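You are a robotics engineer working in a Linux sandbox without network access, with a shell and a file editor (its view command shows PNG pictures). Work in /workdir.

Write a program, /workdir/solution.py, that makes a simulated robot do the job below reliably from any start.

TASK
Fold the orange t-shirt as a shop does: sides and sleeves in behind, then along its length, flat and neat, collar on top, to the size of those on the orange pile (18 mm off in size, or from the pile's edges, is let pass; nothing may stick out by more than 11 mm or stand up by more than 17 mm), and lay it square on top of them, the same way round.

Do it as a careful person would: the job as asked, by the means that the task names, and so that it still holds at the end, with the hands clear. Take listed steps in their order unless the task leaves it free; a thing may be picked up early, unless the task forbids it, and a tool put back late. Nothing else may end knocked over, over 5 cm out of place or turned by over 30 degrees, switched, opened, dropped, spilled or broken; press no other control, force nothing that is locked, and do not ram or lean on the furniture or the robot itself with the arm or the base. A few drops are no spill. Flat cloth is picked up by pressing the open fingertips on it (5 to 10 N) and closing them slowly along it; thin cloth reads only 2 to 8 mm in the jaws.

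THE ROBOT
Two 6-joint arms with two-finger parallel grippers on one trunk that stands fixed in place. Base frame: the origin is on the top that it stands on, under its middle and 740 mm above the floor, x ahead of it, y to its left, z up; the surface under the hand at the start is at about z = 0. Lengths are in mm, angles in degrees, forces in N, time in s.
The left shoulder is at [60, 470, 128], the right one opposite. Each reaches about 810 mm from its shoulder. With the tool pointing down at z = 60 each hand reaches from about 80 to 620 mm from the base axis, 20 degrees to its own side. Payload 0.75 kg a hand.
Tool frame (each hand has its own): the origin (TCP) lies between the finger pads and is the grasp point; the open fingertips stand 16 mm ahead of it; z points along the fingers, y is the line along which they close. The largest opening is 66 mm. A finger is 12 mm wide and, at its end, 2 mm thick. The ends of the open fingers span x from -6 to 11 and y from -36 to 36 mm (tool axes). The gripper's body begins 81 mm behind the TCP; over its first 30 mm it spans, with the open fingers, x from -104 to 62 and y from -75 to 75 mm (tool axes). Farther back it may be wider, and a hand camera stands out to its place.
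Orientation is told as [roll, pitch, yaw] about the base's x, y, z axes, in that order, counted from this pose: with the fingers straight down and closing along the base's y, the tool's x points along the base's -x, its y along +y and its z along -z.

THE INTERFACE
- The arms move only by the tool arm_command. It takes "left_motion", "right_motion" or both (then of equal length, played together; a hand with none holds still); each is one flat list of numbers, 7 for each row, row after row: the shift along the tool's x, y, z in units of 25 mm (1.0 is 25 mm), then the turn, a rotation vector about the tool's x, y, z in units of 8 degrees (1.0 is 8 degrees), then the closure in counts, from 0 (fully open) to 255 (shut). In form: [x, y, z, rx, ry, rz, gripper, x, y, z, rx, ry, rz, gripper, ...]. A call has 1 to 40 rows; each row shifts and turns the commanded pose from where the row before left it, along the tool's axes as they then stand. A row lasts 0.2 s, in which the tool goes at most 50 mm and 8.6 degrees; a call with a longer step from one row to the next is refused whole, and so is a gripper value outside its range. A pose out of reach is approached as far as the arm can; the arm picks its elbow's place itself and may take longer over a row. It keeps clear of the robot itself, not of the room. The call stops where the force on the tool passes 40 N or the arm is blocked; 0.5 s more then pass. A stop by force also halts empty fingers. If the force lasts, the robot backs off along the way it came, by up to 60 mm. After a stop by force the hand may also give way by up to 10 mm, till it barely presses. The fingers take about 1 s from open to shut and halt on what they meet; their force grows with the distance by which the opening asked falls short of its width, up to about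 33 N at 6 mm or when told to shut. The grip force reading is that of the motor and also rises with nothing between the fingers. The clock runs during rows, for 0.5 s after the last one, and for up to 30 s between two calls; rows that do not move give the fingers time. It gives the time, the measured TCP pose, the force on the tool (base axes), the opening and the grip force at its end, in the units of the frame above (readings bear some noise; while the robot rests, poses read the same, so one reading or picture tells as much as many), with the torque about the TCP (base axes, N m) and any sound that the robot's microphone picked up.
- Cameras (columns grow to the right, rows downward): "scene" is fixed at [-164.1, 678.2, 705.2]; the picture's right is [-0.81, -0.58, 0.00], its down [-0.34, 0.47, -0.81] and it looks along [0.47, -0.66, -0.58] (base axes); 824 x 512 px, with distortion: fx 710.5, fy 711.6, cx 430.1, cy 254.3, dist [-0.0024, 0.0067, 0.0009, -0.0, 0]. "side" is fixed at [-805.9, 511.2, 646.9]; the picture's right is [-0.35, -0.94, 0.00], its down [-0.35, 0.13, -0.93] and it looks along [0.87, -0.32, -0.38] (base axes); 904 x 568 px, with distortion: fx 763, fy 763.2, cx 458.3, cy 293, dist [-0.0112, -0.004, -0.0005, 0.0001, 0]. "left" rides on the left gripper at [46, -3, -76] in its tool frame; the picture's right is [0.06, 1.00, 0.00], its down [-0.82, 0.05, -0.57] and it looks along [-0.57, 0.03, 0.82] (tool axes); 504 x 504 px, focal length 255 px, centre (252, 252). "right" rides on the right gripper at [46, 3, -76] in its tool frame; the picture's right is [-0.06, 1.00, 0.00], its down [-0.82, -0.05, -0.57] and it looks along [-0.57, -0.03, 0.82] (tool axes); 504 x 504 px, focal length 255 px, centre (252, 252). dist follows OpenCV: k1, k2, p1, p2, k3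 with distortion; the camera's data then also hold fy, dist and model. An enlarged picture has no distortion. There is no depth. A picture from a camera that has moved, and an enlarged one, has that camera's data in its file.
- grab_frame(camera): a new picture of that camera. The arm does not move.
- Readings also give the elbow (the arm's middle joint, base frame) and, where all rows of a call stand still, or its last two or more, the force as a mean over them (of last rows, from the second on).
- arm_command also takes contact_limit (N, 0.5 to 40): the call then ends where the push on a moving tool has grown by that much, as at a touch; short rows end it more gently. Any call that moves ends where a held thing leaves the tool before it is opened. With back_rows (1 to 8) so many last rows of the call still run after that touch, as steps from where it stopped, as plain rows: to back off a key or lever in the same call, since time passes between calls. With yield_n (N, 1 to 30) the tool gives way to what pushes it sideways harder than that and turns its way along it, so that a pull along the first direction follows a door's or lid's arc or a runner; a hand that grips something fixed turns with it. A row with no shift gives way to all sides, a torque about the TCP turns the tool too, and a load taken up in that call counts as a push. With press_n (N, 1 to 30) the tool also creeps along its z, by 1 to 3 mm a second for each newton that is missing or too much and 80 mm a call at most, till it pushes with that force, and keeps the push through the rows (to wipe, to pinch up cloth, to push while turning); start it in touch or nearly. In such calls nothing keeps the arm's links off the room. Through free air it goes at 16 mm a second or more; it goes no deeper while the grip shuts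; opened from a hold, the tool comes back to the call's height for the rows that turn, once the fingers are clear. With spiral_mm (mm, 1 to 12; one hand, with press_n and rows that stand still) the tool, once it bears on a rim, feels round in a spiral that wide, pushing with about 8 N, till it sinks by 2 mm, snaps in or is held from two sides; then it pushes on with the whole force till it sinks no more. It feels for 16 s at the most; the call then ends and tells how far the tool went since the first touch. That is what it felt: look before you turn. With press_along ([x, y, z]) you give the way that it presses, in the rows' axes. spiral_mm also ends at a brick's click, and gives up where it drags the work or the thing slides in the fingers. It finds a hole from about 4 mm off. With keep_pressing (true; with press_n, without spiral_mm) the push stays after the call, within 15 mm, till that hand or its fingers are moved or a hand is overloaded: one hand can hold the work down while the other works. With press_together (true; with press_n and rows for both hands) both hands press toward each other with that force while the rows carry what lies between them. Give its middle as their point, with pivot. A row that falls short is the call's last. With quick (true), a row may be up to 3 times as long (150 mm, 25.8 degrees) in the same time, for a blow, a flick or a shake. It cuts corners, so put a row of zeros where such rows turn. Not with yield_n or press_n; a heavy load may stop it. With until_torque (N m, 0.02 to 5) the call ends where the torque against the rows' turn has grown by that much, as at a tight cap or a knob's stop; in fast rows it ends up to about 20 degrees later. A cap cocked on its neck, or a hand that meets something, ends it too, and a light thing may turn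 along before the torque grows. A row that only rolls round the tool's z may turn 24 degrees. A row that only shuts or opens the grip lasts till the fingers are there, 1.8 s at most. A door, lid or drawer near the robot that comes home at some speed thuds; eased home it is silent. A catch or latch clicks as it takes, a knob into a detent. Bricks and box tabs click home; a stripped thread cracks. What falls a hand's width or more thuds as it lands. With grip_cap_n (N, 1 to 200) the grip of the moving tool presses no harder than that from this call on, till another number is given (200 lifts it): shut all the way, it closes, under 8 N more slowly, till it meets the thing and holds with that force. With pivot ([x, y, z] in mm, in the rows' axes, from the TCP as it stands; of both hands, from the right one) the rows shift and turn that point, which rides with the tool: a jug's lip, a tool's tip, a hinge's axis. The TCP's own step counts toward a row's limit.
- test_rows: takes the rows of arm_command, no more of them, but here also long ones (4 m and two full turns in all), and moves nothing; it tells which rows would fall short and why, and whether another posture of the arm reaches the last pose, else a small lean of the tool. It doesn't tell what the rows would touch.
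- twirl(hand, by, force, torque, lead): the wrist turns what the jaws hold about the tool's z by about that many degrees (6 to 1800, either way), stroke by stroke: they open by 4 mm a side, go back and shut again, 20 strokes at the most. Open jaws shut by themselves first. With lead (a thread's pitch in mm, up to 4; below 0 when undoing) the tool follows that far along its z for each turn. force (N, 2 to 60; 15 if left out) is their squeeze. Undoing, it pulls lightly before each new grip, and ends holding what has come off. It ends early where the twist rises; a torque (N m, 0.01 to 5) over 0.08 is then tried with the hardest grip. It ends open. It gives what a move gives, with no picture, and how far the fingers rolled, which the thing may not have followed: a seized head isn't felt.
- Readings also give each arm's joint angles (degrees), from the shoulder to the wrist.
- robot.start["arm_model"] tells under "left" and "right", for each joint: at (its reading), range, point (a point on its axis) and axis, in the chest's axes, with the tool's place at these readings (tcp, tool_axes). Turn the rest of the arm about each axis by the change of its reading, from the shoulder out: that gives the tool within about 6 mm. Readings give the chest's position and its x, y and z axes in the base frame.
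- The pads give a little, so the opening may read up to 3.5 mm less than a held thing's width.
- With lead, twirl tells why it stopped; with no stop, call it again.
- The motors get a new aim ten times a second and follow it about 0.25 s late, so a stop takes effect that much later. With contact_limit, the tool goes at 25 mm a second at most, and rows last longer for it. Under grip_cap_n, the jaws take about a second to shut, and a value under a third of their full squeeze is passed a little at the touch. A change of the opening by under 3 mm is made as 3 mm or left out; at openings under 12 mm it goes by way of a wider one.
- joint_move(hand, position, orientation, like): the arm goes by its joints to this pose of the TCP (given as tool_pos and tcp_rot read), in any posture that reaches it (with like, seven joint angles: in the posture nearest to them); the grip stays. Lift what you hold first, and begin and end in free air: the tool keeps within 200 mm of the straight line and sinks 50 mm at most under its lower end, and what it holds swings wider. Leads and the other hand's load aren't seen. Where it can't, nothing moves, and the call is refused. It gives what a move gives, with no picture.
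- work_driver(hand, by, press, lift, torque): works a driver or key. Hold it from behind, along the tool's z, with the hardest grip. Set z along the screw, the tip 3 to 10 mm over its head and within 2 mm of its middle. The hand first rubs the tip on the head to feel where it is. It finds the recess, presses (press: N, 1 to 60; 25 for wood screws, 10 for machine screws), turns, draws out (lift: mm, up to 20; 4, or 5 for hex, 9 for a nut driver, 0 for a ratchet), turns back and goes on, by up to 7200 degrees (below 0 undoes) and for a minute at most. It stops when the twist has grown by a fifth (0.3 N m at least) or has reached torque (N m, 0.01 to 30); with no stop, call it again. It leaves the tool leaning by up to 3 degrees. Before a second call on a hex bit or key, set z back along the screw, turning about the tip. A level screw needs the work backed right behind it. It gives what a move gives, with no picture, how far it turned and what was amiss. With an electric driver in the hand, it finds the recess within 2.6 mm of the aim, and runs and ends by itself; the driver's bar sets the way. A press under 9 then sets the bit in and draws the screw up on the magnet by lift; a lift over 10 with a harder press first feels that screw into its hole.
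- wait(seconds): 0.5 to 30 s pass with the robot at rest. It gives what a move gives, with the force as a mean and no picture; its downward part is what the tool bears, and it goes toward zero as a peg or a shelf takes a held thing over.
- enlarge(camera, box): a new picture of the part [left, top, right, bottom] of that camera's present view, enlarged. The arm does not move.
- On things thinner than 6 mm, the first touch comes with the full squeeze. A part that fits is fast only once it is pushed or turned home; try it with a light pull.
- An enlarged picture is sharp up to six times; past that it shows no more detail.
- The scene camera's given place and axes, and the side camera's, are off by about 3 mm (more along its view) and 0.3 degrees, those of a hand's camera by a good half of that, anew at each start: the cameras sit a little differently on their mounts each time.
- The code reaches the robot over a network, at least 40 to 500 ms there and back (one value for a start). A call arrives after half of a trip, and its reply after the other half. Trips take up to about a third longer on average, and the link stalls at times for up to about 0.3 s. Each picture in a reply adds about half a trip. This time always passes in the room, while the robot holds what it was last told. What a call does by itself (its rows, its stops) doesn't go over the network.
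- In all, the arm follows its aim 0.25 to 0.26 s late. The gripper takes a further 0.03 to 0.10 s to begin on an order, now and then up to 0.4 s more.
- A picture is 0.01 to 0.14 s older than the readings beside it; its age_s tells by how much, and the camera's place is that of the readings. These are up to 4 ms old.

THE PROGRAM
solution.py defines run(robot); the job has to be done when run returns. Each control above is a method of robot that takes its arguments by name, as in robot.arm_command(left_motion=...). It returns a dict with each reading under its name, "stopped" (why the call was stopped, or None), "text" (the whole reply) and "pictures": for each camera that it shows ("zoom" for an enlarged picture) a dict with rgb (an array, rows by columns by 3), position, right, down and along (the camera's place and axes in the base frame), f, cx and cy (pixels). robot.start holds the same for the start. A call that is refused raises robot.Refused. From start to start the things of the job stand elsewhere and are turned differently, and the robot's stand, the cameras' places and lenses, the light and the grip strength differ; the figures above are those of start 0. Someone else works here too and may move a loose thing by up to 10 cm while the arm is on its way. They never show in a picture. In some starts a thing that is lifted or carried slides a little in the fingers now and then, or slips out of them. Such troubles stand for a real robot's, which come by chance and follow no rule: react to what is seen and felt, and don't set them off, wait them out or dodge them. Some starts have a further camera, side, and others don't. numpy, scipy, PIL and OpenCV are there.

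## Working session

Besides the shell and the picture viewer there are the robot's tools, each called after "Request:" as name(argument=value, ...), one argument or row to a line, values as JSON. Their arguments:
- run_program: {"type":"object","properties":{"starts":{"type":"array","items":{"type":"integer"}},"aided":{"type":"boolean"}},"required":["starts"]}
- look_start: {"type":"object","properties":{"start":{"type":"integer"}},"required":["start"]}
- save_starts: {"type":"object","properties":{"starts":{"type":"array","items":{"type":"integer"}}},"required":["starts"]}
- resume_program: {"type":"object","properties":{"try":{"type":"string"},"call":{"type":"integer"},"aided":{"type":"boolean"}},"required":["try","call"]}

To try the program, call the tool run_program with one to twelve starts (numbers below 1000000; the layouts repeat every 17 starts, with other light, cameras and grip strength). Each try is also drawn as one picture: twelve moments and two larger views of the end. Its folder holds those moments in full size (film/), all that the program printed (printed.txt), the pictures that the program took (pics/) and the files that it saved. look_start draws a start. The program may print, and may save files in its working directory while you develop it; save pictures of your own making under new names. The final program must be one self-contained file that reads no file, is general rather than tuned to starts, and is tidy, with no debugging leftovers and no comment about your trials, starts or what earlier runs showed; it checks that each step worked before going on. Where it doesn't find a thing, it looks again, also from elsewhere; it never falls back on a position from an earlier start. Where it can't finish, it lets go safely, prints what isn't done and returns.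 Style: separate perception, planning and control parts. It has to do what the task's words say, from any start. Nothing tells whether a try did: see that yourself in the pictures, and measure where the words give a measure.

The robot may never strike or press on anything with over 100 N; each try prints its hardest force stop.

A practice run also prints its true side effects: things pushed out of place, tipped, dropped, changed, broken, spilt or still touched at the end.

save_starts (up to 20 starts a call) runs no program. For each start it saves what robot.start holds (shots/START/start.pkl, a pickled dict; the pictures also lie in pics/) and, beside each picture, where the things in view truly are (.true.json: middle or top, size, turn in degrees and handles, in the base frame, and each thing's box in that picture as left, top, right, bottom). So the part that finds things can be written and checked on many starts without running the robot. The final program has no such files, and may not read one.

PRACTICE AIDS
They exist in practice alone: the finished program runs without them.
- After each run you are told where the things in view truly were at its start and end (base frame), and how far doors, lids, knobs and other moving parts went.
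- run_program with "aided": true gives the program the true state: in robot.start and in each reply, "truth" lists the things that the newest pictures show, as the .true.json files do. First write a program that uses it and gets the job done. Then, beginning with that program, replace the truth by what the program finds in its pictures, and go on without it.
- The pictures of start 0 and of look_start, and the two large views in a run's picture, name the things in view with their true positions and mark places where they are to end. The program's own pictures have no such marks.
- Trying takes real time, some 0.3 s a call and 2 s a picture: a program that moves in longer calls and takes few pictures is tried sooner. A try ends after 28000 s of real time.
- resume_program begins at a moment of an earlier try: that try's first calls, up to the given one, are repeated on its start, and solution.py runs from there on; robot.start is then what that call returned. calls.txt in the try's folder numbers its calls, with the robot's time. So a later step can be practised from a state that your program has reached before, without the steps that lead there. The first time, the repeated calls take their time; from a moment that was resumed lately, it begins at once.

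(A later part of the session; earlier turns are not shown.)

Request:
run_program(
  starts=[102,103,104,105,107,109,110,111,113,115,116,118],
)

```text
start 102: the program ran to its end; ended at 746 s after 315 calls; force stops 0; side effects: camp tee is still touched; picture: runs/026_start102/film.png
truly, at the start (base frame, mm): orange t-shirt middle [161.0, 112.0, 30.0], its own corners (two of the hem, then the upper outer ends) [[84.0, 135.0, 2.0], [149.0, 83.0, 4.0], [147.0, 26.0, 1.0], [109.0, 203.0, 1.0]], the middle of its top edge [260.0, 84.0, 9.0], 18% lying open; folded orange t-shirt middle [115.0, -216.0, 31.0], turned -113.0 degrees; folded orange t-shirt middle [121.0, -223.0, 10.0], turned -116.0 degrees
truly, at the end (base frame, mm): orange t-shirt middle [175.0, 14.0, 7.0], its own corners (two of the hem, then the upper outer ends) [[454.0, 100.0, 2.0], [312.0, -200.0, 11.0], [-8.0, -184.0, 4.0], [111.0, 280.0, 16.0]], the middle of its top edge [154.0, 11.0, 2.0], 66% lying open; folded orange t-shirt middle [126.0, -221.0, 31.0], turned -117.0 degrees; folded orange t-shirt middle [127.0, -225.0, 10.0], turned -120.0 degrees
Not done: the shirt could not be spread and folded.
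real 6059

start 103: the program ran to its end; ended at 420 s after 231 calls; force stops 0; side effects: none; picture: runs/026_start103/film.png
truly, at the start (base frame, mm): orange t-shirt middle [164.0, 128.0, 30.0], its own corners (two of the hem, then the upper outer ends) [[195.0, 53.0, 2.0], [194.0, 136.0, 4.0], [240.0, 170.0, 1.0], [126.0, 30.0, 1.0]], the middle of its top edge [124.0, 222.0, 9.0], 18% lying open; folded orange t-shirt middle [524.0, 236.0, 31.0], turned 59.0 degrees; folded orange t-shirt middle [513.0, 244.0, 10.0], turned 56.0 degrees
truly, at the end (base frame, mm): orange t-shirt middle [523.0, 212.0, 54.0], its own corners (two of the hem, then the upper outer ends) [[390.0, 200.0, 53.0], [464.0, 351.0, 42.0], [497.0, 269.0, 47.0], [483.0, 231.0, 54.0]], the middle of its top edge [418.0, 273.0, 49.0], 28% lying open; folded orange t-shirt middle [532.0, 220.0, 31.0], turned 60.0 degrees; folded orange t-shirt middle [521.0, 228.0, 10.0], turned 57.0 degrees
The shirt lies folded on the pile.
real 3693

start 104: the program ran to its end; ended at 452 s after 224 calls; force stops 1, the hardest at 40 N; side effects: none; picture: runs/026_start104/film.png
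truly, at the start (base frame, mm): orange t-shirt middle [209.0, 102.0, 30.0], its own corners (two of the hem, then the upper outer ends) [[133.0, 128.0, 2.0], [196.0, 74.0, 4.0], [191.0, 18.0, 1.0], [161.0, 195.0, 1.0]], the middle of its top edge [306.0, 70.0, 9.0], 18% lying open; folded orange t-shirt middle [143.0, -210.0, 31.0], turned -64.0 degrees; folded orange t-shirt middle [156.0, -212.0, 10.0], turned -67.0 degrees
truly, at the end (base frame, mm): orange t-shirt middle [162.0, -214.0, 54.0], its own corners (two of the hem, then the upper outer ends) [[232.0, -146.0, 51.0], [302.0, -283.0, 8.0], [239.0, -194.0, 50.0], [204.0, -194.0, 53.0]], the middle of its top edge [270.0, -161.0, 43.0], 28% lying open; folded orange t-shirt middle [158.0, -204.0, 31.0], turned -59.0 degrees; folded orange t-shirt middle [163.0, -202.0, 10.0], turned -62.0 degrees
Trying again, since the arms were stopped on their way.
The shirt lies folded on the pile.
real 3791

start 105: the program ran to its end; ended at 760 s after 390 calls; force stops 0; side effects: none; picture: runs/026_start105/film.png
truly, at the start (base frame, mm): orange t-shirt middle [203.0, 219.0, 30.0], its own corners (two of the hem, then the upper outer ends) [[262.0, 165.0, 2.0], [226.0, 240.0, 4.0], [253.0, 290.0, 1.0], [211.0, 115.0, 1.0]], the middle of its top edge [126.0, 287.0, 9.0], 17% lying open; folded orange t-shirt middle [499.0, 359.0, 31.0], turned 63.0 degrees; folded orange t-shirt middle [488.0, 367.0, 10.0], turned 61.0 degrees
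truly, at the end (base frame, mm): orange t-shirt middle [527.0, 358.0, 52.0], its own corners (two of the hem, then the upper outer ends) [[416.0, 358.0, 52.0], [504.0, 516.0, 2.0], [469.0, 383.0, 57.0], [495.0, 384.0, 50.0]], the middle of its top edge [418.0, 429.0, 42.0], 29% lying open; folded orange t-shirt middle [517.0, 352.0, 31.0], turned 66.0 degrees; folded orange t-shirt middle [507.0, 360.0, 10.0], turned 63.0 degrees
The shirt lies folded on the pile.
real 6430

start 107: the program ran to its end; ended at 364 s after 198 calls; force stops 0; side effects: none; picture: runs/026_start107/film.png
truly, at the start (base frame, mm): orange t-shirt middle [213.0, -14.0, 30.0], its own corners (two of the hem, then the upper outer ends) [[285.0, -49.0, 2.0], [229.0, 12.0, 4.0], [241.0, 68.0, 1.0], [250.0, -112.0, 1.0]], the middle of its top edge [120.0, 30.0, 9.0], 18% lying open; folded orange t-shirt middle [273.0, 269.0, 31.0], turned 102.0 degrees; folded orange t-shirt middle [260.0, 267.0, 10.0], turned 99.0 degrees
truly, at the end (base frame, mm): orange t-shirt middle [284.0, 272.0, 56.0], its own corners (two of the hem, then the upper outer ends) [[183.0, 211.0, 50.0], [160.0, 315.0, 45.0], [224.0, 274.0, 50.0], [252.0, 290.0, 51.0]], the middle of its top edge [168.0, 264.0, 46.0], 26% lying open; folded orange t-shirt middle [281.0, 273.0, 31.0], turned 100.0 degrees; folded orange t-shirt middle [267.0, 272.0, 10.0], turned 98.0 degrees
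The shirt lies folded on the pile.
real 3255

start 109: the program ran to its end; ended at 528 s after 238 calls; force stops 0; side effects: none; picture: runs/026_start109/film.png
truly, at the start (base frame, mm): orange t-shirt middle [188.0, 71.0, 30.0], its own corners (two of the hem, then the upper outer ends) [[267.0, 61.0, 2.0], [195.0, 101.0, 4.0], [188.0, 158.0, 1.0], [254.0, -10.0, 1.0]], the middle of its top edge [86.0, 83.0, 9.0], 18% lying open; folded orange t-shirt middle [340.0, 419.0, 31.0], turned 63.0 degrees; folded orange t-shirt middle [335.0, 425.0, 10.0], turned 61.0 degrees
truly, at the end (base frame, mm): orange t-shirt middle [361.0, 402.0, 54.0], its own corners (two of the hem, then the upper outer ends) [[225.0, 410.0, 54.0], [284.0, 525.0, 43.0], [356.0, 487.0, 51.0], [363.0, 401.0, 55.0]], the middle of its top edge [255.0, 445.0, 53.0], 28% lying open; folded orange t-shirt middle [358.0, 400.0, 31.0], turned 62.0 degrees; folded orange t-shirt middle [351.0, 409.0, 10.0], turned 60.0 degrees
Not done: the shirt reaches too far over the pile's edges.
real 4296

start 110: the program ran to its end; ended at 760 s after 335 calls; force stops 0; side effects: none; picture: runs/026_start110/film.png
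truly, at the start (base frame, mm): orange t-shirt middle [288.0, -97.0, 30.0], its own corners (two of the hem, then the upper outer ends) [[369.0, -98.0, 2.0], [292.0, -67.0, 4.0], [279.0, -11.0, 1.0], [364.0, -170.0, 1.0]], the middle of its top edge [186.0, -97.0, 9.0], 18% lying open; folded orange t-shirt middle [224.0, 268.0, 31.0], turned 103.0 degrees; folded orange t-shirt middle [211.0, 266.0, 10.0], turned 100.0 degrees
truly, at the end (base frame, mm): orange t-shirt middle [380.0, -147.0, 12.0], its own corners (two of the hem, then the upper outer ends) [[391.0, 93.0, 2.0], [367.0, 49.0, 14.0], [343.0, -218.0, 29.0], [212.0, -164.0, 1.0]], the middle of its top edge [415.0, -336.0, 2.0], 53% lying open; folded orange t-shirt middle [234.0, 267.0, 31.0], turned 105.0 degrees; folded orange t-shirt middle [216.0, 263.0, 10.0], turned 102.0 degrees
Not done: the shirt could not be spread and folded.
real 6222

start 111: the program ran to its end; ended at 754 s after 322 calls; force stops 0; side effects: none; picture: runs/026_start111/film.png
truly, at the start (base frame, mm): orange t-shirt middle [350.0, -129.0, 30.0], its own corners (two of the hem, then the upper outer ends) [[284.0, -83.0, 2.0], [329.0, -152.0, 4.0], [309.0, -205.0, 1.0], [328.0, -26.0, 1.0]], the middle of its top edge [434.0, -186.0, 9.0], 18% lying open; folded orange t-shirt middle [323.0, -436.0, 31.0], turned -67.0 degrees; folded orange t-shirt middle [336.0, -437.0, 10.0], turned -70.0 degrees
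truly, at the end (base frame, mm): orange t-shirt middle [356.0, 3.0, 6.0], its own corners (two of the hem, then the upper outer ends) [[270.0, -68.0, 9.0], [479.0, -271.0, 13.0], [128.0, -115.0, 4.0], [481.0, 208.0, 12.0]], the middle of its top edge [230.0, 149.0, 2.0], 67% lying open; folded orange t-shirt middle [323.0, -436.0, 31.0], turned -67.0 degrees; folded orange t-shirt middle [336.0, -437.0, 10.0], turned -70.0 degrees
Trying again, since the right hand holds no cloth.
Not done: the shirt could not be spread and folded.
real 6546

start 113: the program ran to its end; ended at 754 s after 306 calls; force stops 0; side effects: none; picture: runs/026_start113/film.png
truly, at the start (base frame, mm): orange t-shirt middle [157.0, -10.0, 30.0], its own corners (two of the hem, then the upper outer ends) [[183.0, -86.0, 2.0], [187.0, -3.0, 4.0], [235.0, 28.0, 1.0], [113.0, -105.0, 1.0]], the middle of its top edge [123.0, 87.0, 9.0], 18% lying open; folded orange t-shirt middle [304.0, 235.0, 31.0], turned 72.0 degrees; folded orange t-shirt middle [296.0, 245.0, 10.0], turned 70.0 degrees
truly, at the end (base frame, mm): orange t-shirt middle [385.0, 9.0, 12.0], its own corners (two of the hem, then the upper outer ends) [[478.0, -247.0, -12.0], [228.0, -129.0, 2.0], [279.0, 125.0, 5.0], [281.0, 27.0, 4.0]], the middle of its top edge [430.0, 182.0, 26.0], 48% lying open; folded orange t-shirt middle [299.0, 230.0, 31.0], turned 74.0 degrees; folded orange t-shirt middle [289.0, 232.0, 10.0], turned 71.0 degrees
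Not done: the shirt could not be spread and folded.
real 5882

start 115: the program ran to its end; ended at 459 s after 193 calls; force stops 1, the hardest at 40 N; side effects: none; picture: runs/026_start115/film.png
truly, at the start (base frame, mm): orange t-shirt middle [262.0, 89.0, 30.0], its own corners (two of the hem, then the upper outer ends) [[184.0, 107.0, 2.0], [252.0, 60.0, 4.0], [254.0, 3.0, 1.0], [203.0, 176.0, 1.0]], the middle of its top edge [362.0, 69.0, 9.0], 18% lying open; folded orange t-shirt middle [179.0, -212.0, 31.0], turned -94.0 degrees; folded orange t-shirt middle [188.0, -224.0, 10.0], turned -97.0 degrees
truly, at the end (base frame, mm): orange t-shirt middle [177.0, -204.0, 56.0], its own corners (two of the hem, then the upper outer ends) [[291.0, -164.0, 46.0], [268.0, -278.0, 66.0], [253.0, -236.0, 61.0], [199.0, -204.0, 49.0]], the middle of its top edge [292.0, -217.0, 44.0], 27% lying open; folded orange t-shirt middle [187.0, -196.0, 31.0], turned -93.0 degrees; folded orange t-shirt middle [195.0, -207.0, 10.0], turned -96.0 degrees
Trying again, since the arms were stopped on their way.
The shirt lies folded on the pile.
real 3923

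start 116: the program ran to its end; ended at 630 s after 282 calls; force stops 0; side effects: none; picture: runs/026_start116/film.png
truly, at the start (base frame, mm): orange t-shirt middle [196.0, 163.0, 30.0], its own corners (two of the hem, then the upper outer ends) [[256.0, 110.0, 2.0], [219.0, 183.0, 4.0], [245.0, 234.0, 1.0], [205.0, 58.0, 1.0]], the middle of its top edge [118.0, 229.0, 9.0], 18% lying open; folded orange t-shirt middle [513.0, 423.0, 31.0], turned 24.0 degrees
truly, at the end (base frame, mm): orange t-shirt middle [536.0, 423.0, 54.0], its own corners (two of the hem, then the upper outer ends) [[482.0, 522.0, 43.0], [579.0, 552.0, 47.0], [540.0, 458.0, 46.0], [504.0, 472.0, 47.0]], the middle of its top edge [519.0, 542.0, 43.0], 27% lying open; folded orange t-shirt middle [531.0, 423.0, 31.0], turned 18.0 degrees; folded orange t-shirt middle [529.0, 432.0, 10.0], turned 20.0 degrees
The shirt lies folded on the pile.
real 5457

start 118: the program ran to its end; ended at 756 s after 274 calls; force stops 0; side effects: none; picture: runs/026_start118/film.png
truly, at the start (base frame, mm): orange t-shirt middle [151.0, 93.0, 30.0], its own corners (two of the hem, then the upper outer ends) [[180.0, 18.0, 2.0], [180.0, 101.0, 4.0], [227.0, 134.0, 1.0], [112.0, -4.0, 1.0]], the middle of its top edge [112.0, 188.0, 9.0], 18% lying open; folded orange t-shirt middle [491.0, 360.0, 31.0], turned 52.0 degrees; folded orange t-shirt middle [482.0, 371.0, 10.0], turned 50.0 degrees
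truly, at the end (base frame, mm): orange t-shirt middle [407.0, 123.0, 10.0], its own corners (two of the hem, then the upper outer ends) [[519.0, -151.0, 18.0], [255.0, -26.0, 5.0], [384.0, 308.0, 10.0], [240.0, 109.0, 6.0]], the middle of its top edge [449.0, 248.0, 19.0], 48% lying open; folded orange t-shirt middle [493.0, 350.0, 31.0], turned 53.0 degrees; folded orange t-shirt middle [484.0, 360.0, 10.0], turned 51.0 degrees
Trying again, since the left hand holds no cloth.
Trying again, since the right hand holds no cloth.
Not done: the shirt could not be spread and folded.
real 6106
```

```bash
cd /workdir; cat dev/tr.py; for s in 102 110 111 113 118; do echo "== $s"; awk '/^[0-9]+ .* t=/{match($0,/t=[0-9.]+/); t=substr($0,RSTART+2,RLENGTH-2)} /^# (seen|options|lay|shake|span|first|second|trouble|park|failed)/{print int(t), substr($0,3,150)}' runs/026_start$s/trace.txt; done
```

```text
# usage: tr.py run [skip-regex] : the notes of a trace, with times
import sys,re,glob
skip=sys.argv[2] if len(sys.argv)>2 else 'truth|zoom|lay plan|tuck plan|calib'
for d in sorted(glob.glob('/workdir/runs/'+sys.argv[1])):
    print('==',d[-12:]); t=0
    for l in open(d+'/trace.txt'):
        m=re.search(r' t=([\d.]+)',l)
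        if m and not l.startswith('#'):
            t=float(m[1])
            if 'STOP' in l or 'out of reach' in l: print(f'{t:.0f} !!',re.sub(r'F\[.*?\]','',l)[:230].strip())
        elif l.startswith('#') and not re.match('# p?('+skip+')',l): print(f'{t:.0f}',re.sub(r'\.\d\b','',l[2:]).replace(', ',',').strip()[:170])
== 102
24 park [445.0, -405.0]
50 seen   None  
50 options []
88 span 412.4
112 span 508.9
112 shake 508.9 [482.0, 16.0] 0.0
133 seen collar  None  
133 options [(999, False, 'l'), (82, False, 'r'), (36, False, 'l'), (999, False, 'r')]
133 lay plan 60.0 8.1 39.9
133 lay sleeve left [[463.1, 252.8, 0.0], [176.1, -89.9, 0.0]] [450.0, 0.0] 0.0 True 0.0 39.4
168 seen  hem 338.4  
168 options [(108, True, 'l'), (157, True, 'r'), (128, True, 'l'), (177, True, 'r'), (121, False, 'l'), (999, False, 'r'), (999, False, 'l'), (76, False, 
168 lay plan 60.0 14.3 3.8
168 lay sleeve right [[535.8, -216.2, 0.0], [564.8, 225.5, 0.0]] [226.0, 0.0] 180.0 True 0.0 0.0
205 seen  hem 338.5  
205 options [(168, True, 'l'), (102, True, 'r'), (188, True, 'l'), (122, True, 'r'), (226, False, 'l'), (162, False, 'r'), (117, False, 'l'), (181, False,
205 lay plan 60.0 10043.5 41.5
205 lay plan 15.0 28.0 41.5
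205 lay hem right [[436.5, -183.2, 0.0], [457.9, 124.6, 0.0]] [306.0, 64.0] -142.5 False 0.0 0.0
246 seen collar hem 328.2  
246 options [(999, True, 'l'), (999, True, 'r'), (999, True, 'l'), (174, True, 'r'), (189, False, 'l'), (164, False, 'r'), (119, False, 'l'), (144, False,
246 lay plan 60.0 12.9 -40.6
246 lay sleeve left [[84.6, 148.9, 0.0], [339.5, -148.2, 0.0]] [450.0, 0.0] 0.0 True 0.0 18.5
272 seen  hem 342.7  
272 options [(148, True, 'l'), (198, True, 'r'), (168, True, 'l'), (218, True, 'r'), (201, False, 'l'), (999, False, 'r'), (999, False, 'l'), (156, False,
306 span 416.9
329 span 447.0
329 shake 447.0 [482.0, -16.0] 0.0
350 seen  hem 286.5  
350 options []
383 span 465.7
407 span 426.4
431 shake 479.0 [482.0, 0.0] 0.0
447 seen collar  None  
447 options [(999, False, 'l'), (82, False, 'r'), (37, False, 'l'), (999, False, 'r')]
447 lay plan 60.0 6.5 40.4
447 lay sleeve left [[470.5, 233.6, 0.0], [164.8, -125.8, 0.0]] [450.0, 0.0] 0.0 True 0.0 16.8
478 seen  hem 333.7  
478 options [(108, True, 'l'), (157, True, 'r'), (128, True, 'l'), (177, True, 'r'), (121, False, 'l'), (999, False, 'r'), (999, False, 'l'), (76, False, 
478 lay plan 60.0 12.9 0.7
478 lay sleeve right [[541.7, -237.4, 0.0], [547.5, 225.9, 0.0]] [226.0, 0.0] 180.0 True 0.0 0.0
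509 seen  hem 335.1  
509 options [(168, True, 'l'), (102, True, 'r'), (188, True, 'l'), (122, True, 'r'), (234, False, 'l'), (163, False, 'r'), (118, False, 'l'), (189, False,
509 lay plan 60.0 10043.3 36.1
509 lay plan 15.0 27.3 36.1
509 lay hem right [[440.8, -153.7, 0.0], [433.2, 151.4, 0.0]] [306.0, 64.0] -142.5 False 0.0 0.0
547 seen collar hem 331.4  
547 options [(999, True, 'l'), (999, True, 'r'), (999, True, 'l'), (176, True, 'r'), (184, False, 'l'), (164, False, 'r'), (119, False, 'l'), (140, False,
547 lay plan 60.0 14.5 -48.2
547 lay sleeve left [[83.9, 133.7, 0.0], [375.1, -126.9, 0.0]] [450.0, 0.0] 0.0 True 0.0 29.0
573 seen  hem 346.4  
573 options [(148, True, 'l'), (190, True, 'r'), (168, True, 'l'), (210, True, 'r'), (201, False, 'l'), (999, False, 'r'), (999, False, 'l'), (156, False,
607 span 483.0
630 span 513.6
630 shake 513.6 [482.0, 16.0] 0.0
651 seen collar  None  
651 options [(999, False, 'l'), (82, False, 'r'), (37, False, 'l'), (999, False, 'r')]
651 lay plan 60.0 6.7 41.5
651 lay sleeve left [[477.3, 262.6, 0.0], [166.8, -87.8, 0.0]] [450.0, 0.0] 0.0 True 0.0 10.9
690 seen  hem 330.9  
690 options [(108, True, 'l'), (157, True, 'r'), (128, True, 'l'), (177, True, 'r'), (121, False, 'l'), (999, False, 'r'), (999, False, 'l'), (76, False, 
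690 lay plan 60.0 13.0 1.3
690 lay sleeve right [[538.6, -230.0, 0.0], [548.9, 231.6, 0.0]] [226.0, 0.0] 180.0 True 0.0 0.0
715 failed the shirt could not be spread and folded
== 110
21 park [490.0, 420.0]
45 seen   None  
45 options []
70 span 402.9
92 span 509.7
92 shake 509.7 [482.0, -112.0] -7.5
108 seen  hem 341.8  
108 options [(107, True, 'l'), (117, True, 'r'), (127, True, 'l'), (137, True, 'r')]
108 lay plan 60.0 69.2 52.6
108 lay hem left [[501.9, 125.9, 0.0], [216.4, 8.4, 0.0]] [306.0, -32.0] -15.0 False 0.0 0.0
151 seen  hem 337.7  
151 options [(999, True, 'l'), (999, True, 'r'), (175, True, 'l'), (224, True, 'r'), (80, False, 'l'), (127, False, 'r'), (81, False, 'l'), (36, False, 'r
151 lay plan 60.0 14.0 17.3
151 lay sleeve right [[320.0, -237.6, 0.0], [427.2, 107.7, 0.0]] [226.0, 0.0] 180.0 True 0.0 0.0
185 seen  hem 329.5  
185 options [(205, True, 'l'), (143, True, 'r'), (225, True, 'l'), (163, True, 'r'), (186, False, 'l'), (122, False, 'r'), (77, False, 'l'), (141, False, 
185 lay plan 60.0 7.1 0.4
185 lay sleeve left [[141.8, 188.4, 0.0], [139.5, -186.5, 0.0]] [450.0, 0.0] 0.0 True 0.0 0.0
217 seen  hem 341.7  
217 options [(146, True, 'l'), (195, True, 'r'), (166, True, 'l'), (215, True, 'r'), (161, False, 'l'), (999, False, 'r'), (999, False, 'l'), (116, False,
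217 lay plan 60.0 15.3 -0.0
217 lay sleeve right [[543.0, -192.3, 0.0], [542.9, 198.9, 0.0]] [226.0, 0.0] 180.0 True 0.0 0.3
250 seen  hem 327.4  
250 options [(199, True, 'l'), (143, True, 'r'), (219, True, 'l'), (163, True, 'r'), (266, False, 'l'), (203, False, 'r'), (158, False, 'l'), (221, False,
283 span 501.2
309 span 497.9
309 shake 497.9 [482.0, -112.0] -7.5
326 seen collar  None up 
326 options [(61, False, 'l'), (36, False, 'r'), (81, False, 'l'), (106, False, 'r')]
326 lay plan 60.0 21.2 45.8
326 lay sleeve right [[185.3, -181.6, 0.0], [497.2, 121.8, 0.0]] [226.0, 0.0] 180.0 True 0.0 41.0
358 seen  hem 334.7 up 
358 options [(76, True, 'l'), (13, True, 'r'), (96, True, 'l'), (33, True, 'r'), (142, False, 'l'), (77, False, 'r'), (121, False, 'l'), (187, False, 'r')
358 lay plan 60.0 32.7 19.9
358 lay hem right [[464.2, -145.5, 0.0], [450.4, 158.9, 0.0]] [306.0, 32.0] -157.5 True 0.0 0.0
389 seen collar hem 316.3 up flat
389 first options [(25, 1, 'l', False), (174, 1, 'l', True), (13, 1, 'r', False), (136, 1, 'r', True), (210, -1, 'r', False), (134, -1, 'r', True)]
389 lay plan 80.0 34.3 23.6
389 first False right 1.0 [[161.7, -105.7, 0.0], [552.5, 42.7, 0.0]] [418.0, -80.0] -135.0
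419 second right [[219.2, -165.0, 0.0], [516.3, 150.0, 0.0]] [429.9, -74.9] -133.9
481 span 439.3
511 span 408.6
532 shake 487.0 [482.0, -112.0] -7.5
548 seen collar  None  
548 options []
581 span 440.6
608 span 434.7
636 shake 451.8 [482.0, -128.0] -7.5
657 seen  hem 230.5  
657 options []
693 span 467.1
718 span 457.5
718 shake 457.5 [482.0, -128.0] -7.5
734 failed the shirt could not be spread and folded
== 111
20 park [321.7, -436.9]
20 seen   None  
20 options []
49 span 402.8
71 span 503.9
71 shake 503.9 [482.0, -16.0] 0.0
87 seen collar  None  
87 options [(999, False, 'l'), (82, False, 'r'), (36, False, 'l'), (999, False, 'r')]
87 lay plan 60.0 4.5 40.5
87 lay sleeve left [[478.0, 232.2, 0.0], [170.7, -127.8, 0.0]] [450.0, 0.0] 0.0 True 0.0 0.0
119 seen  hem 324.1  
119 options [(107, True, 'l'), (160, True, 'r'), (127, True, 'l'), (180, True, 'r'), (121, False, 'l'), (999, False, 'r'), (999, False, 'l'), (76, False, 
119 lay plan 60.0 13.4 -0.6
119 lay sleeve right [[540.5, -227.7, 0.0], [535.9, 229.5, 0.0]] [226.0, 0.0] 180.0 True 0.0 0.0
156 seen  hem 331.2  
156 options [(167, True, 'l'), (104, True, 'r'), (187, True, 'l'), (124, True, 'r'), (999, False, 'l'), (163, False, 'r'), (118, False, 'l'), (999, False,
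156 lay plan 60.0 10043.5 37.0
156 lay plan 15.0 27.3 37.0
156 lay hem right [[429.0, -155.1, 0.0], [426.1, 146.1, 0.0]] [306.0, 64.0] -142.5 False 0.0 0.0
188 seen collar hem 324.0  
188 options [(999, True, 'l'), (999, True, 'r'), (999, True, 'l'), (999, True, 'r'), (182, False, 'l'), (165, False, 'r'), (119, False, 'l'), (137, False,
188 lay plan 60.0 17.5 -53.5
188 lay sleeve left [[83.0, 115.9, 0.0], [403.8, -121.3, 0.0]] [450.0, 0.0] 0.0 True 0.0 45.0
218 seen  hem 333.6  
218 options [(147, True, 'l'), (191, True, 'r'), (167, True, 'l'), (211, True, 'r'), (201, False, 'l'), (999, False, 'r'), (999, False, 'l'), (156, False,
255 span 439.4
282 span 460.3
282 shake 460.3 [482.0, -16.0] 0.0
302 seen collar  None  
302 options [(999, False, 'l'), (82, False, 'r'), (36, False, 'l'), (999, False, 'r')]
302 lay plan 60.0 9.7 45.1
302 lay sleeve left [[484.0, 228.3, 0.0], [169.3, -84.9, 0.0]] [450.0, 0.0] 0.0 True 0.0 45.0
329 seen  hem 333.0  
329 options [(107, True, 'l'), (160, True, 'r'), (127, True, 'l'), (180, True, 'r'), (121, False, 'l'), (999, False, 'r'), (999, False, 'l'), (76, False, 
329 lay plan 60.0 13.9 1.0
329 lay sleeve right [[535.0, -215.3, 0.0], [543.1, 233.9, 0.0]] [226.0, 0.0] 180.0 True 0.0 0.0
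363 seen  hem 331.5  
363 options [(166, True, 'l'), (104, True, 'r'), (186, True, 'l'), (124, True, 'r'), (228, False, 'l'), (162, False, 'r'), (117, False, 'l'), (183, False,
363 lay plan 60.0 10043.4 35.5
363 lay plan 15.0 27.3 35.5
363 lay hem right [[437.1, -152.3, 0.0], [426.7, 149.0, 0.0]] [306.0, 64.0] -142.5 False 0.0 0.0
387 trouble the right hand holds no cloth
400 seen   None  
400 options []
432 span 518.9
432 shake 518.9 [482.0, -16.0] 0.0
452 seen collar  None  
452 options [(999, False, 'l'), (81, False, 'r'), (36, False, 'l'), (999, False, 'r')]
452 lay plan 60.0 5.5 -37.0
452 lay sleeve left [[184.0, 110.7, 0.0], [467.4, -265.1, 0.0]] [450.0, 0.0] 0.0 True 0.0 13.2
486 seen  hem 328.4  
486 options [(107, True, 'l'), (160, True, 'r'), (127, True, 'l'), (180, True, 'r'), (121, False, 'l'), (999, False, 'r'), (999, False, 'l'), (76, False, 
486 lay plan 60.0 12.3 -0.8
486 lay sleeve right [[545.7, -239.6, 0.0], [539.5, 230.5, 0.0]] [226.0, 0.0] 180.0 True 0.0 0.0
514 seen  hem 322.9  
514 options [(166, True, 'l'), (104, True, 'r'), (186, True, 'l'), (124, True, 'r'), (232, False, 'l'), (163, False, 'r'), (118, False, 'l'), (187, False,
514 lay plan 60.0 10043.3 36.2
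514 lay plan 15.0 27.2 36.2
514 lay hem right [[435.3, -135.4, 0.0], [428.7, 157.4, 0.0]] [306.0, 64.0] -142.5 False 0.0 0.0
547 seen collar hem 331.8  
547 options [(999, True, 'l'), (999, True, 'r'), (999, True, 'l'), (186, True, 'r'), (186, False, 'l'), (165, False, 'r'), (119, False, 'l'), (141, False,
547 lay plan 60.0 15.9 -45.6
547 lay sleeve left [[80.9, 136.3, 0.0], [352.6, -130.2, 0.0]] [450.0, 0.0] 0.0 True 0.0 36.2
582 seen  hem 340.8  
582 options [(147, True, 'l'), (195, True, 'r'), (167, True, 'l'), (215, True, 'r'), (201, False, 'l'), (999, False, 'r'), (999, False, 'l'), (156, False,
611 span 408.6
633 span 403.5
655 shake 447.3 [482.0, -16.0] 0.0
671 seen   None  
671 options []
704 span 439.8
731 span 470.9
731 shake 470.9 [482.0, -16.0] 0.0
747 failed the shirt could not be spread and folded
== 113
26 park [355.0, 495.0]
57 seen   None  
57 options []
88 span 416.9
113 span 514.2
113 shake 514.2 [530.0, 128.0] 0.0
130 seen collar  None up 
130 options [(999, False, 'l'), (36, False, 'r'), (81, False, 'l'), (999, False, 'r')]
130 lay plan 60.0 18.3 33.9
130 lay sleeve right [[280.3, 9.5, 0.0], [530.1, 380.9, 0.0]] [226.0, 0.0] 180.0 True 0.0 28.0
170 seen collar  None up 
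170 options [(144, False, 'l'), (77, False, 'r'), (122, False, 'l'), (188, False, 'r')]
170 lay plan 60.0 20.2 -0.4
170 lay sleeve right [[134.6, -224.0, 0.0], [131.5, 221.6, 0.0]] [226.0, 0.0] 180.0 True 0.0 45.0
205 seen  hem 342.2 up 
205 options [(79, True, 'l'), (13, True, 'r'), (99, True, 'l'), (33, True, 'r'), (184, False, 'l'), (117, False, 'r'), (163, False, 'l'), (228, False, 'r'
205 lay plan 60.0 47.5 -39.0
205 lay hem right [[445.5, -163.4, 0.0], [437.3, 148.7, 0.0]] [386.0, 96.0] 142.5 True 0.0 0.0
250 seen collar hem 341.1 up flat
250 first options [(11, 1, 'l', False), (840, 1, 'l', True), (35, 1, 'r', False), (881, 1, 'r', True)]
250 lay plan 80.0 33.2 -20.0
250 first False left 1.0 [[201.3, 154.2, 0.0], [517.1, -116.7, 0.0]] [242.0, -48.0] 120.0
287 second left [[215.6, 172.4, 0.0], [439.8, -201.6, 0.0]] [243.1, -51.4] 120.4
354 span 452.6
378 span 444.3
378 shake 444.3 [514.0, 80.0] 0.0
396 seen collar  None  
396 options []
432 span 504.2
461 span 413.8
492 shake 471.8 [530.0, 112.0] 0.0
510 seen collar  None  
510 options [(999, False, 'l'), (81, False, 'r'), (36, False, 'l'), (999, False, 'r')]
510 lay plan 60.0 13.3 48.1
510 lay sleeve left [[516.7, 343.4, 0.0], [256.3, 40.0, 0.0]] [418.0, 128.0] 7.5 True 0.0 38.5
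541 seen  hem 342.4 up 
541 options [(19, True, 'l'), (61, True, 'r'), (39, True, 'l'), (81, True, 'r'), (77, False, 'l'), (999, False, 'r'), (999, False, 'l'), (122, False, 'r')
541 lay plan 60.0 56.6 -6.9
541 lay hem left [[144.6, 225.7, 0.0], [222.1, -76.9, 0.0]] [338.0, 16.0] 7.5 True 0.0 0.0
573 seen collar hem 327.7 up flat
573 first options [(16, 1, 'l', False), (999, 1, 'l', True), (68, -1, 'l', False), (999, -1, 'l', True), (215, -1, 'r', False), (999, -1, 'r', True)]
573 lay plan 80.0 40.1 111.5
573 first False left 1.0 [[514.8, 138.4, 0.0], [90.8, 79.7, 0.0]] [242.0, -48.0] 120.0
609 second left [[204.6, 171.9, 0.0], [430.4, -179.9, 0.0]] [238.4, -50.1] 122.1
672 span 472.4
697 span 443.2
697 shake 443.2 [514.0, 80.0] 0.0
719 failed the shirt could not be spread and folded
== 118
30 park [400.0, 540.0]
61 seen   None  
61 options []
98 span 468.1
129 span 469.9
129 shake 469.9 [498.0, 112.0] 7.5
153 seen  hem 233.7  
153 options []
184 span 452.2
217 span 441.4
217 shake 441.4 [498.0, 96.0] 7.5
235 seen collar  None up 
235 options [(999, False, 'l'), (37, False, 'r'), (82, False, 'l'), (999, False, 'r')]
235 lay plan 60.0 24.3 39.3
235 lay sleeve right [[183.4, -8.6, 0.0], [455.8, 324.5, 0.0]] [226.0, 0.0] 180.0 True 0.0 45.0
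273 seen  hem 338.1 up 
273 options [(81, True, 'l'), (13, True, 'r'), (101, True, 'l'), (33, True, 'r'), (143, False, 'l'), (77, False, 'r'), (122, False, 'l'), (188, False, 'r'
273 lay plan 60.0 50.2 -39.4
273 lay hem right [[476.1, -149.9, 0.0], [465.8, 158.0, 0.0]] [386.0, 96.0] 142.5 True 0.0 0.0
309 trouble the left hand holds no cloth
326 seen   None  
326 options []
366 span 485.4
398 span 414.9
430 shake 476.3 [530.0, 112.0] 0.0
448 seen collar  None up 
448 options [(999, False, 'l'), (36, False, 'r'), (81, False, 'l'), (999, False, 'r')]
448 lay plan 60.0 13.0 39.5
448 lay sleeve right [[221.0, -21.6, 0.0], [520.7, 341.4, 0.0]] [226.0, 0.0] 180.0 True 0.0 10.1
489 seen  hem 336.8 up 
489 options [(77, True, 'l'), (13, True, 'r'), (97, True, 'l'), (33, True, 'r'), (143, False, 'l'), (77, False, 'r'), (122, False, 'l'), (188, False, 'r')
489 lay plan 60.0 50.2 -41.2
489 lay hem right [[465.0, -148.1, 0.0], [445.1, 158.1, 0.0]] [386.0, 96.0] 142.5 True 0.0 0.0
518 trouble the right hand holds no cloth
543 seen   None  
543 options []
580 span 430.5
608 span 469.9
608 shake 469.9 [498.0, 112.0] 7.5
632 seen  hem 253.8  
632 options []
672 span 459.7
700 span 465.9
700 shake 465.9 [498.0, 112.0] 7.5
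719 failed the shirt could not be spread and folded
```

```bash
cd /workdir; cat src/40_shirt.py dev/env.py dev/seq.py
```

```text
# =============================================================================
# Perception: the shirt's shape
# =============================================================================

# One half of the flat shirt, as (along, across) from its middle; `along` runs towards the collar.
HEM_CORNER, ARMPIT, CUFF = np.array([-242.0, 168.0]), np.array([34.0, 168.0]), np.array([24.0, 207.0])
SLEEVE_TIP, SHOULDER_END, NECK_POINT = np.array([116.0, 265.0]), np.array([194.0, 149.0]), np.array([242.0, 56.0])
HALF_PATTERN = np.array([HEM_CORNER, ARMPIT, CUFF, SLEEVE_TIP, SHOULDER_END, NECK_POINT, (231.0, 32.0), (227.0, 10.0)])
DISC_ALONG = 115.0
SHIRT_LENGTH = NECK_POINT[0] - HEM_CORNER[0]


def both_halves(half):
    """A closed, anticlockwise polygon from its left half, given from the hem up."""
    return np.vstack([half * [1, -1], half[::-1]])


def mirrored(point, side):
    return np.asarray(point) * [1, side]


class Outline:
    """Evenly spaced points round an anticlockwise polygon, with their outward normals."""
    STEP = 4.0

    def __init__(self, polygon):
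        ring = np.vstack([polygon, polygon[:1]])
        self.points = resample(ring, max(int(norm(np.diff(ring, axis=0)).sum() / self.STEP), 12))[:-1]
        self.normals = -left_of(unit(np.roll(self.points, -2, 0) - np.roll(self.points, 2, 0)))

    @classmethod
    def of(cls, top, mask=None):
        """The outline of the cloth in a top view; `real` tells where its edge was seen."""
        mask = top.mask if mask is None else mask
        contour = max(cv2.findContours(mask.astype(np.uint8), cv2.RETR_EXTERNAL, cv2.CHAIN_APPROX_NONE)[0], key=len)
        polygon = ndimage.gaussian_filter1d(top.grid.to_table(contour[:, 0]), 1.0, axis=0, mode="wrap")
        outline = cls(polygon if cv2.contourArea(polygon.astype(np.float32), True) > 0 else polygon[::-1])
        outline.points += outline.normals * top.grid.step / 2
        outline.real = top.grid.sample(top.seen, outline.points + 7 * outline.normals) > 0.5
        return outline

    def sharpness(self, reach=24.0):
        """By how many degrees the outline turns round each point, and the direction in which that corner points."""
        steps = int(reach / self.STEP)
        before = unit(self.points - np.roll(self.points, steps, 0))
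        after = unit(np.roll(self.points, -steps, 0) - self.points)
        return wrap(bearing(after) - bearing(before)), -left_of(unit(before + after))


PATTERN_POLYGON = both_halves(HALF_PATTERN)
PATTERN = Outline(PATTERN_POLYGON)
_along, _across = PATTERN.points.T
PARTS = {"whole": np.ones(len(_along), bool), "collar": (_along > SHOULDER_END[0]) & (np.abs(_across) < 130)}
for _side in (1, -1):
    PARTS["half", _side] = _side * _across > -NECK_POINT[1] - 5
    PARTS["shoulder", _side] = PARTS["half", _side] & (_along > CUFF[0] - 1)


class PatternMatcher:
    """Lays the pattern of the flat shirt, or a part of it, on an outline."""

    def __init__(self, top):
        self.outline = Outline.of(top)
        self.points, self.normals = self.outline.points[self.outline.real], self.outline.normals[self.outline.real]
        self.tree = cKDTree(np.hstack([self.points, 22.0 * self.normals]))

    def nearest(self, frame, part):
        """For the pattern's points: their places, the outline's like points, and how far off these are."""
        places, normals = frame.point(*PATTERN.points[part].T), PATTERN.normals[part] @ frame.axes()
        distance, index = self.tree.query(np.hstack([places, 22.0 * normals]))
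        return places, index, distance

    def support(self, frame, part, tolerance=9.0):
        """The share of a part of the pattern that the outline follows."""
        return np.mean(self.nearest(frame, PARTS[part])[2] < tolerance)

    def refine(self, frame, part):
        for scale in (14, 10, 8, 6, 5, 5):
            places, index, distance = self.nearest(frame, PARTS[part])
            weight = 1 / (1 + (distance / scale) ** 2)
            normals, lever = self.normals[index], left_of(places - frame.centre) / 200.0
            slopes = np.column_stack([normals, np.sum(normals * lever, 1)]) * weight[:, None]
            misses = np.sum((self.points[index] - places) * normals, 1) * weight
            step = np.linalg.solve(slopes.T @ slopes + 0.05 * np.eye(3), slopes.T @ misses)
            frame = shirt_frame(frame.centre + step[:2], bearing(frame.ahead) + np.degrees(step[2] / 200.0))
        return frame

    def guesses(self, part, count=10):
        """Places of the pattern that many pairs of like edges vote for."""
        model, facing = PATTERN.points[PARTS[part]][::2], bearing(PATTERN.normals[PARTS[part]][::2])
        middle = model.mean(0)
        grid = Grid(self.points.min(0) - 300, self.points.max(0) + 300, 8.0)
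        peaks = []
        for angle in np.arange(0.0, 360.0, 4.0):
            axes = shirt_frame(np.zeros(2), angle).axes()
            seen, known = np.nonzero(np.abs(wrap(bearing(self.normals)[:, None] - facing - angle)) < 14)
            column, row = np.round(grid.to_pixels(self.points[seen] - (model[known] - middle) @ axes)).astype(int).T
            keep = (np.minimum(row, column) >= 0) & (row < grid.shape[0]) & (column < grid.shape[1])
            votes = np.bincount(row[keep] * grid.shape[1] + column[keep], minlength=np.prod(grid.shape))
            votes = cv2.GaussianBlur(votes.reshape(grid.shape).astype(np.float32), (0, 0), 0.9)
            best = np.unravel_index(votes.argmax(), grid.shape)
            peaks.append((votes[best], shirt_frame(grid.to_table(best[::-1]) - middle @ axes, angle)))
        chosen = []
        for _, frame in sorted(peaks, key=lambda peak: -peak[0]):
            if all(frame.ahead @ other.ahead < 0.985 for other in chosen):
                chosen.append(frame)
        return chosen[:count]

    def fit(self, part):
        """The place of the shirt that suits a part of its pattern best."""
        frames = [self.refine(frame, part) for frame in self.guesses(part)]
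        return max(frames, key=lambda frame: self.support(frame, part) + 0.5 * self.support(frame, "whole"))

    def sleeve_tip(self, frame, side):
        """The end of a sleeve on the outline, whether it lies flat or crumpled; None if it is missing."""
        offsets = frame.local(self.points) * [1, side] - SLEEVE_TIP
        near = (norm(offsets) < 125.0) & (offsets[:, 0] > -75.0)
        if not near.any():
            return None
        return self.points[near][(offsets[near] @ [0.1, 1.0] - 0.2 * norm(offsets[near])).argmax()]


def shirt_frame(centre, angle):
    return Box(centre, heading(angle), SHIRT_LENGTH, 2 * HEM_CORNER[1])


def fingers_fit(top, wanted, closing, opening, reach=45.0):
    """The place nearest to the wanted one where both open fingertips come down on the cloth."""
    depth = ndimage.distance_transform_edt(top.mask) * top.grid.step - top.grid.step / 2
    offsets = np.mgrid[-reach:reach + 1:1.5, -reach:reach + 1:1.5].reshape(2, -1).T
    along = heading(closing)
    ends = np.array([way * opening / 2 * along + aside * left_of(along) for way in (1, -1) for aside in (-5.0, 5.0)])
    inside = top.grid.sample(depth, wanted + offsets[:, None] + ends).min(1)
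    return at_height(wanted + offsets[(norm(offsets) + 12.0 * np.maximum(2.5 - inside, 0)).argmin()], 0.0)


def find_collar(matcher):
    """The shirt's frame as its collar or a shoulder shows it, and whether the collar lies flat; None in a heap."""
    needs = {"collar": (8.0, 0.85), ("shoulder", 1): (10.0, 0.78), ("shoulder", -1): (10.0, 0.78)}
    best = 0.0, None, False
    for anchor in PARTS:
        frame = matcher.fit(anchor)
        own = {part: matcher.refine(frame, part) for part in needs}
        flat = [part for part, (tolerance, share) in needs.items() if matcher.support(own[part], part, tolerance) > share]
        if flat:
            frame = own[flat[0]]
            score = matcher.support(frame, "whole", 16.0) + 0.1 * len(flat)
            if score > best[0] and np.mean(depth_inside(frame.corners(110.0), matcher.points) > 0) > 0.97:
                best = score, frame, "collar" in flat
    return best[1:]


def find_hems(outline):
    """Frames for the straight edges between two corners that could be the hem, the likeliest first."""
    points, count = outline.points, len(outline.points)
    sharp = outline.sharpness(32.0)[0]
    corners = np.nonzero((sharp > 42.0) & (sharp == ndimage.maximum_filter1d(sharp, 13, mode="wrap")))[0]
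    found = []
    for first, last in itertools.permutations(corners, 2):
        width = norm(points[last] - points[first])
        if 190.0 < width < 356.0:
            ahead = left_of(unit(points[last] - points[first]))
            frame = Box((points[first] + points[last]) / 2 - HEM_CORNER[0] * ahead, ahead, SHIRT_LENGTH, width)
            between = (first + np.arange((last - first) % count)) % count
            edge = np.abs(frame.local(points[between])[:, 0] - HEM_CORNER[0])
            sides = np.array([points[(first - 28) % count] - points[first], points[(last + 28) % count] - points[last]])
            slant = np.abs(wrap(bearing(sides) - bearing(ahead))).max()
            misfit = edge.mean() + slant / 3 + abs(width - 2 * HEM_CORNER[1]) / 6
            depth = frame.local(points)[:, 0].max() - HEM_CORNER[0]
            if edge.max() < 28.0 and misfit < 46.0 and depth > 270.0 + 2.0 * misfit and outline.real[between].mean() > 0.7:
                found.append((misfit, frame))
    return [frame for _, frame in sorted(found, key=lambda option: option[0])]


def face_up(top, frame, presumed, trusted):
    """Whether the print shows where it would on a shirt that lies so with its front up; as presumed if none shows.

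    The disc alone tells it only in a frame that is trusted.
    """
    value = top.rgb.max(-1)
    at_a_fold = top.grid.morph(top.mask, cv2.MORPH_CLOSE, 56) & (value > 1.05 * np.median(value[top.mask]))
    offset = frame.local(top.grid.points()) - [DISC_ALONG, 0.0]
    on_disc = norm(offset) < DISC_RADIUS + 25
    on_text = (np.abs(offset + [TEXT_BELOW_DISC, 0.0]) < np.array(TEXT_SIZE) / 2 + 14).all(-1)
    printed = ~top.orange & (top.grid.morph(top.mask, cv2.MORPH_ERODE, 5) | (at_a_fold & on_disc))
    whole, in_place, text = (np.sum(printed & part) * top.grid.step ** 2 for part in (True, on_disc | on_text, on_text))
    if whole < 200:
        return presumed
    legible = text > 300 and np.ptp(offset[printed & on_text][:, 1]) > 2 * DISC_RADIUS + 14
    return bool(in_place > 0.7 * whole and (legible or (trusted and in_place > 1200)))


def print_offset(top, frame):
    """How far the printed disc is from where it belongs in a frame, in the frame's axes; None if it isn't seen whole."""
    near = norm(top.grid.points() - frame.point(DISC_ALONG, 0.0)) < 130.0
    disc, score = find_disc(top.rgb * near[..., None], top.grid)
    return frame.local(disc) - [DISC_ALONG, 0.0] if score > 0.5 else None


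BODY = both_halves(np.array([(-195.0, 138.0), (165.0, 138.0), (222.0, 62.0), (205.0, 30.0)]))


def find_flat(top, hem):
    """The frame of a shirt whose whole body lies spread, face up, from this hem on; None if it doesn't."""
    offset = print_offset(top, hem)
    if offset is None or abs(offset[0]) > 25.0 or abs(offset[1]) > 45.0 or hem.width < 300.0:
        return None
    disc = hem.point(DISC_ALONG + offset[0], offset[1])
    ahead = unit(disc - hem.point(HEM_CORNER[0], 0.0))
    frame = shirt_frame(disc - DISC_ALONG * ahead, bearing(ahead))
    bare = top.grid.fill(frame.point(*BODY.T)) & top.seen & ~top.mask
    beyond = top.mask & ~top.grid.morph(top.grid.fill(frame.point(*PATTERN_POLYGON.T)), cv2.MORPH_DILATE, 36)
    trace("flat", offset, bare.sum() * 4, beyond.sum() * 4)  #dev
    return frame if (bare | beyond).sum() * top.grid.step ** 2 < 500 else None


class Sighting:
    """What a top view shows of the unfolded shirt: frames for its collar end and its hem, where these are found.

    `laid` is the frame in which it has just been laid out, if any.
    """

    def __init__(self, top, laid=None, presumed_up=False):
        self.top, self.matcher = top, PatternMatcher(top)
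        self.collar, collar_flat = find_collar(self.matcher)
        known, limits = (self.collar, [90.0, 35.0]) if self.collar else (laid, [130.0, 40.0])
        hems = [hem for hem in find_hems(self.matcher.outline) if known is None or (np.abs(hem.offset_from(known)) < limits).all()]
        self.hem = hems[0] if hems else None
        self.flat = self.hem and find_flat(top, self.hem)
        self.face_up = any(face_up(top, frame, presumed_up and not collar_flat, known is not None)
                           for frame in (self.flat, self.hem, self.collar) if frame)
import glob,pickle,sys,time,os,json
for _f in sorted(glob.glob('/workdir/src/*.py')): exec(compile(open(_f).read(),_f,'exec'))
def trace(*a): pass
np.set_printoptions(precision=1,suppress=True,linewidth=200)
def show(ims,cols,path='/tmp/a.png',size=None):
    if size: ims=[cv2.resize(i,size,interpolation=cv2.INTER_AREA) for i in ims]
    H=max(i.shape[0] for i in ims); W=max(i.shape[1] for i in ims)
    ims=[np.pad(i if i.ndim==3 else np.dstack([i]*3),((0,H-i.shape[0]+2),(0,W-i.shape[1]+2),(0,0))) for i in ims]; ims+=[ims[0]*0]*(-len(ims)%cols)
    cv2.imwrite(path,np.vstack([np.hstack(ims[i:i+cols]) for i in range(0,len(ims),cols)])[...,::-1])
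def label(im,t,pos=(4,14)):
    im=np.ascontiguousarray(im); cv2.putText(im,str(t),pos,0,0.45,(0,0,0),3); cv2.putText(im,str(t),pos,0,0.45,(255,255,0),1); return im
def loadlog(run):
    d=glob.glob(f'/workdir/runs/{run}')[0]
    L,X=pickle.load(open(d+'/log.pkl','rb'))
    for n,k,o in L:
        if n!='note':
            for p in o['pictures'].values(): p['rgb']=cv2.imdecode(np.frombuffer(p['rgb'],'u1'),1)
    return L,X
# usage: seq.py px run-globs : all inspections in rows
exec(open('/workdir/dev/states.py').read()); import multiprocessing as mp
px=int(sys.argv[1]); runs=[r.split('/')[-1] for p in sys.argv[2:] for r in sorted(glob.glob('/workdir/runs/'+p),key=lambda r:int(r.split('start')[1]))]
def go(r): return [picture({**s,'run':r.split('start')[1]},px,720) for s in states(r) if s['tag']!='tail' and s['top'].mask.sum()>100]
with mp.get_context('fork').Pool(2) as p: R=[r for r in p.map(go,runs,1) if r]
n=1560//(px+2); show([r[k] if k<len(r) else r[0]*0 for r in R for k in range(-(-len(r)//n)*n)],n)
```

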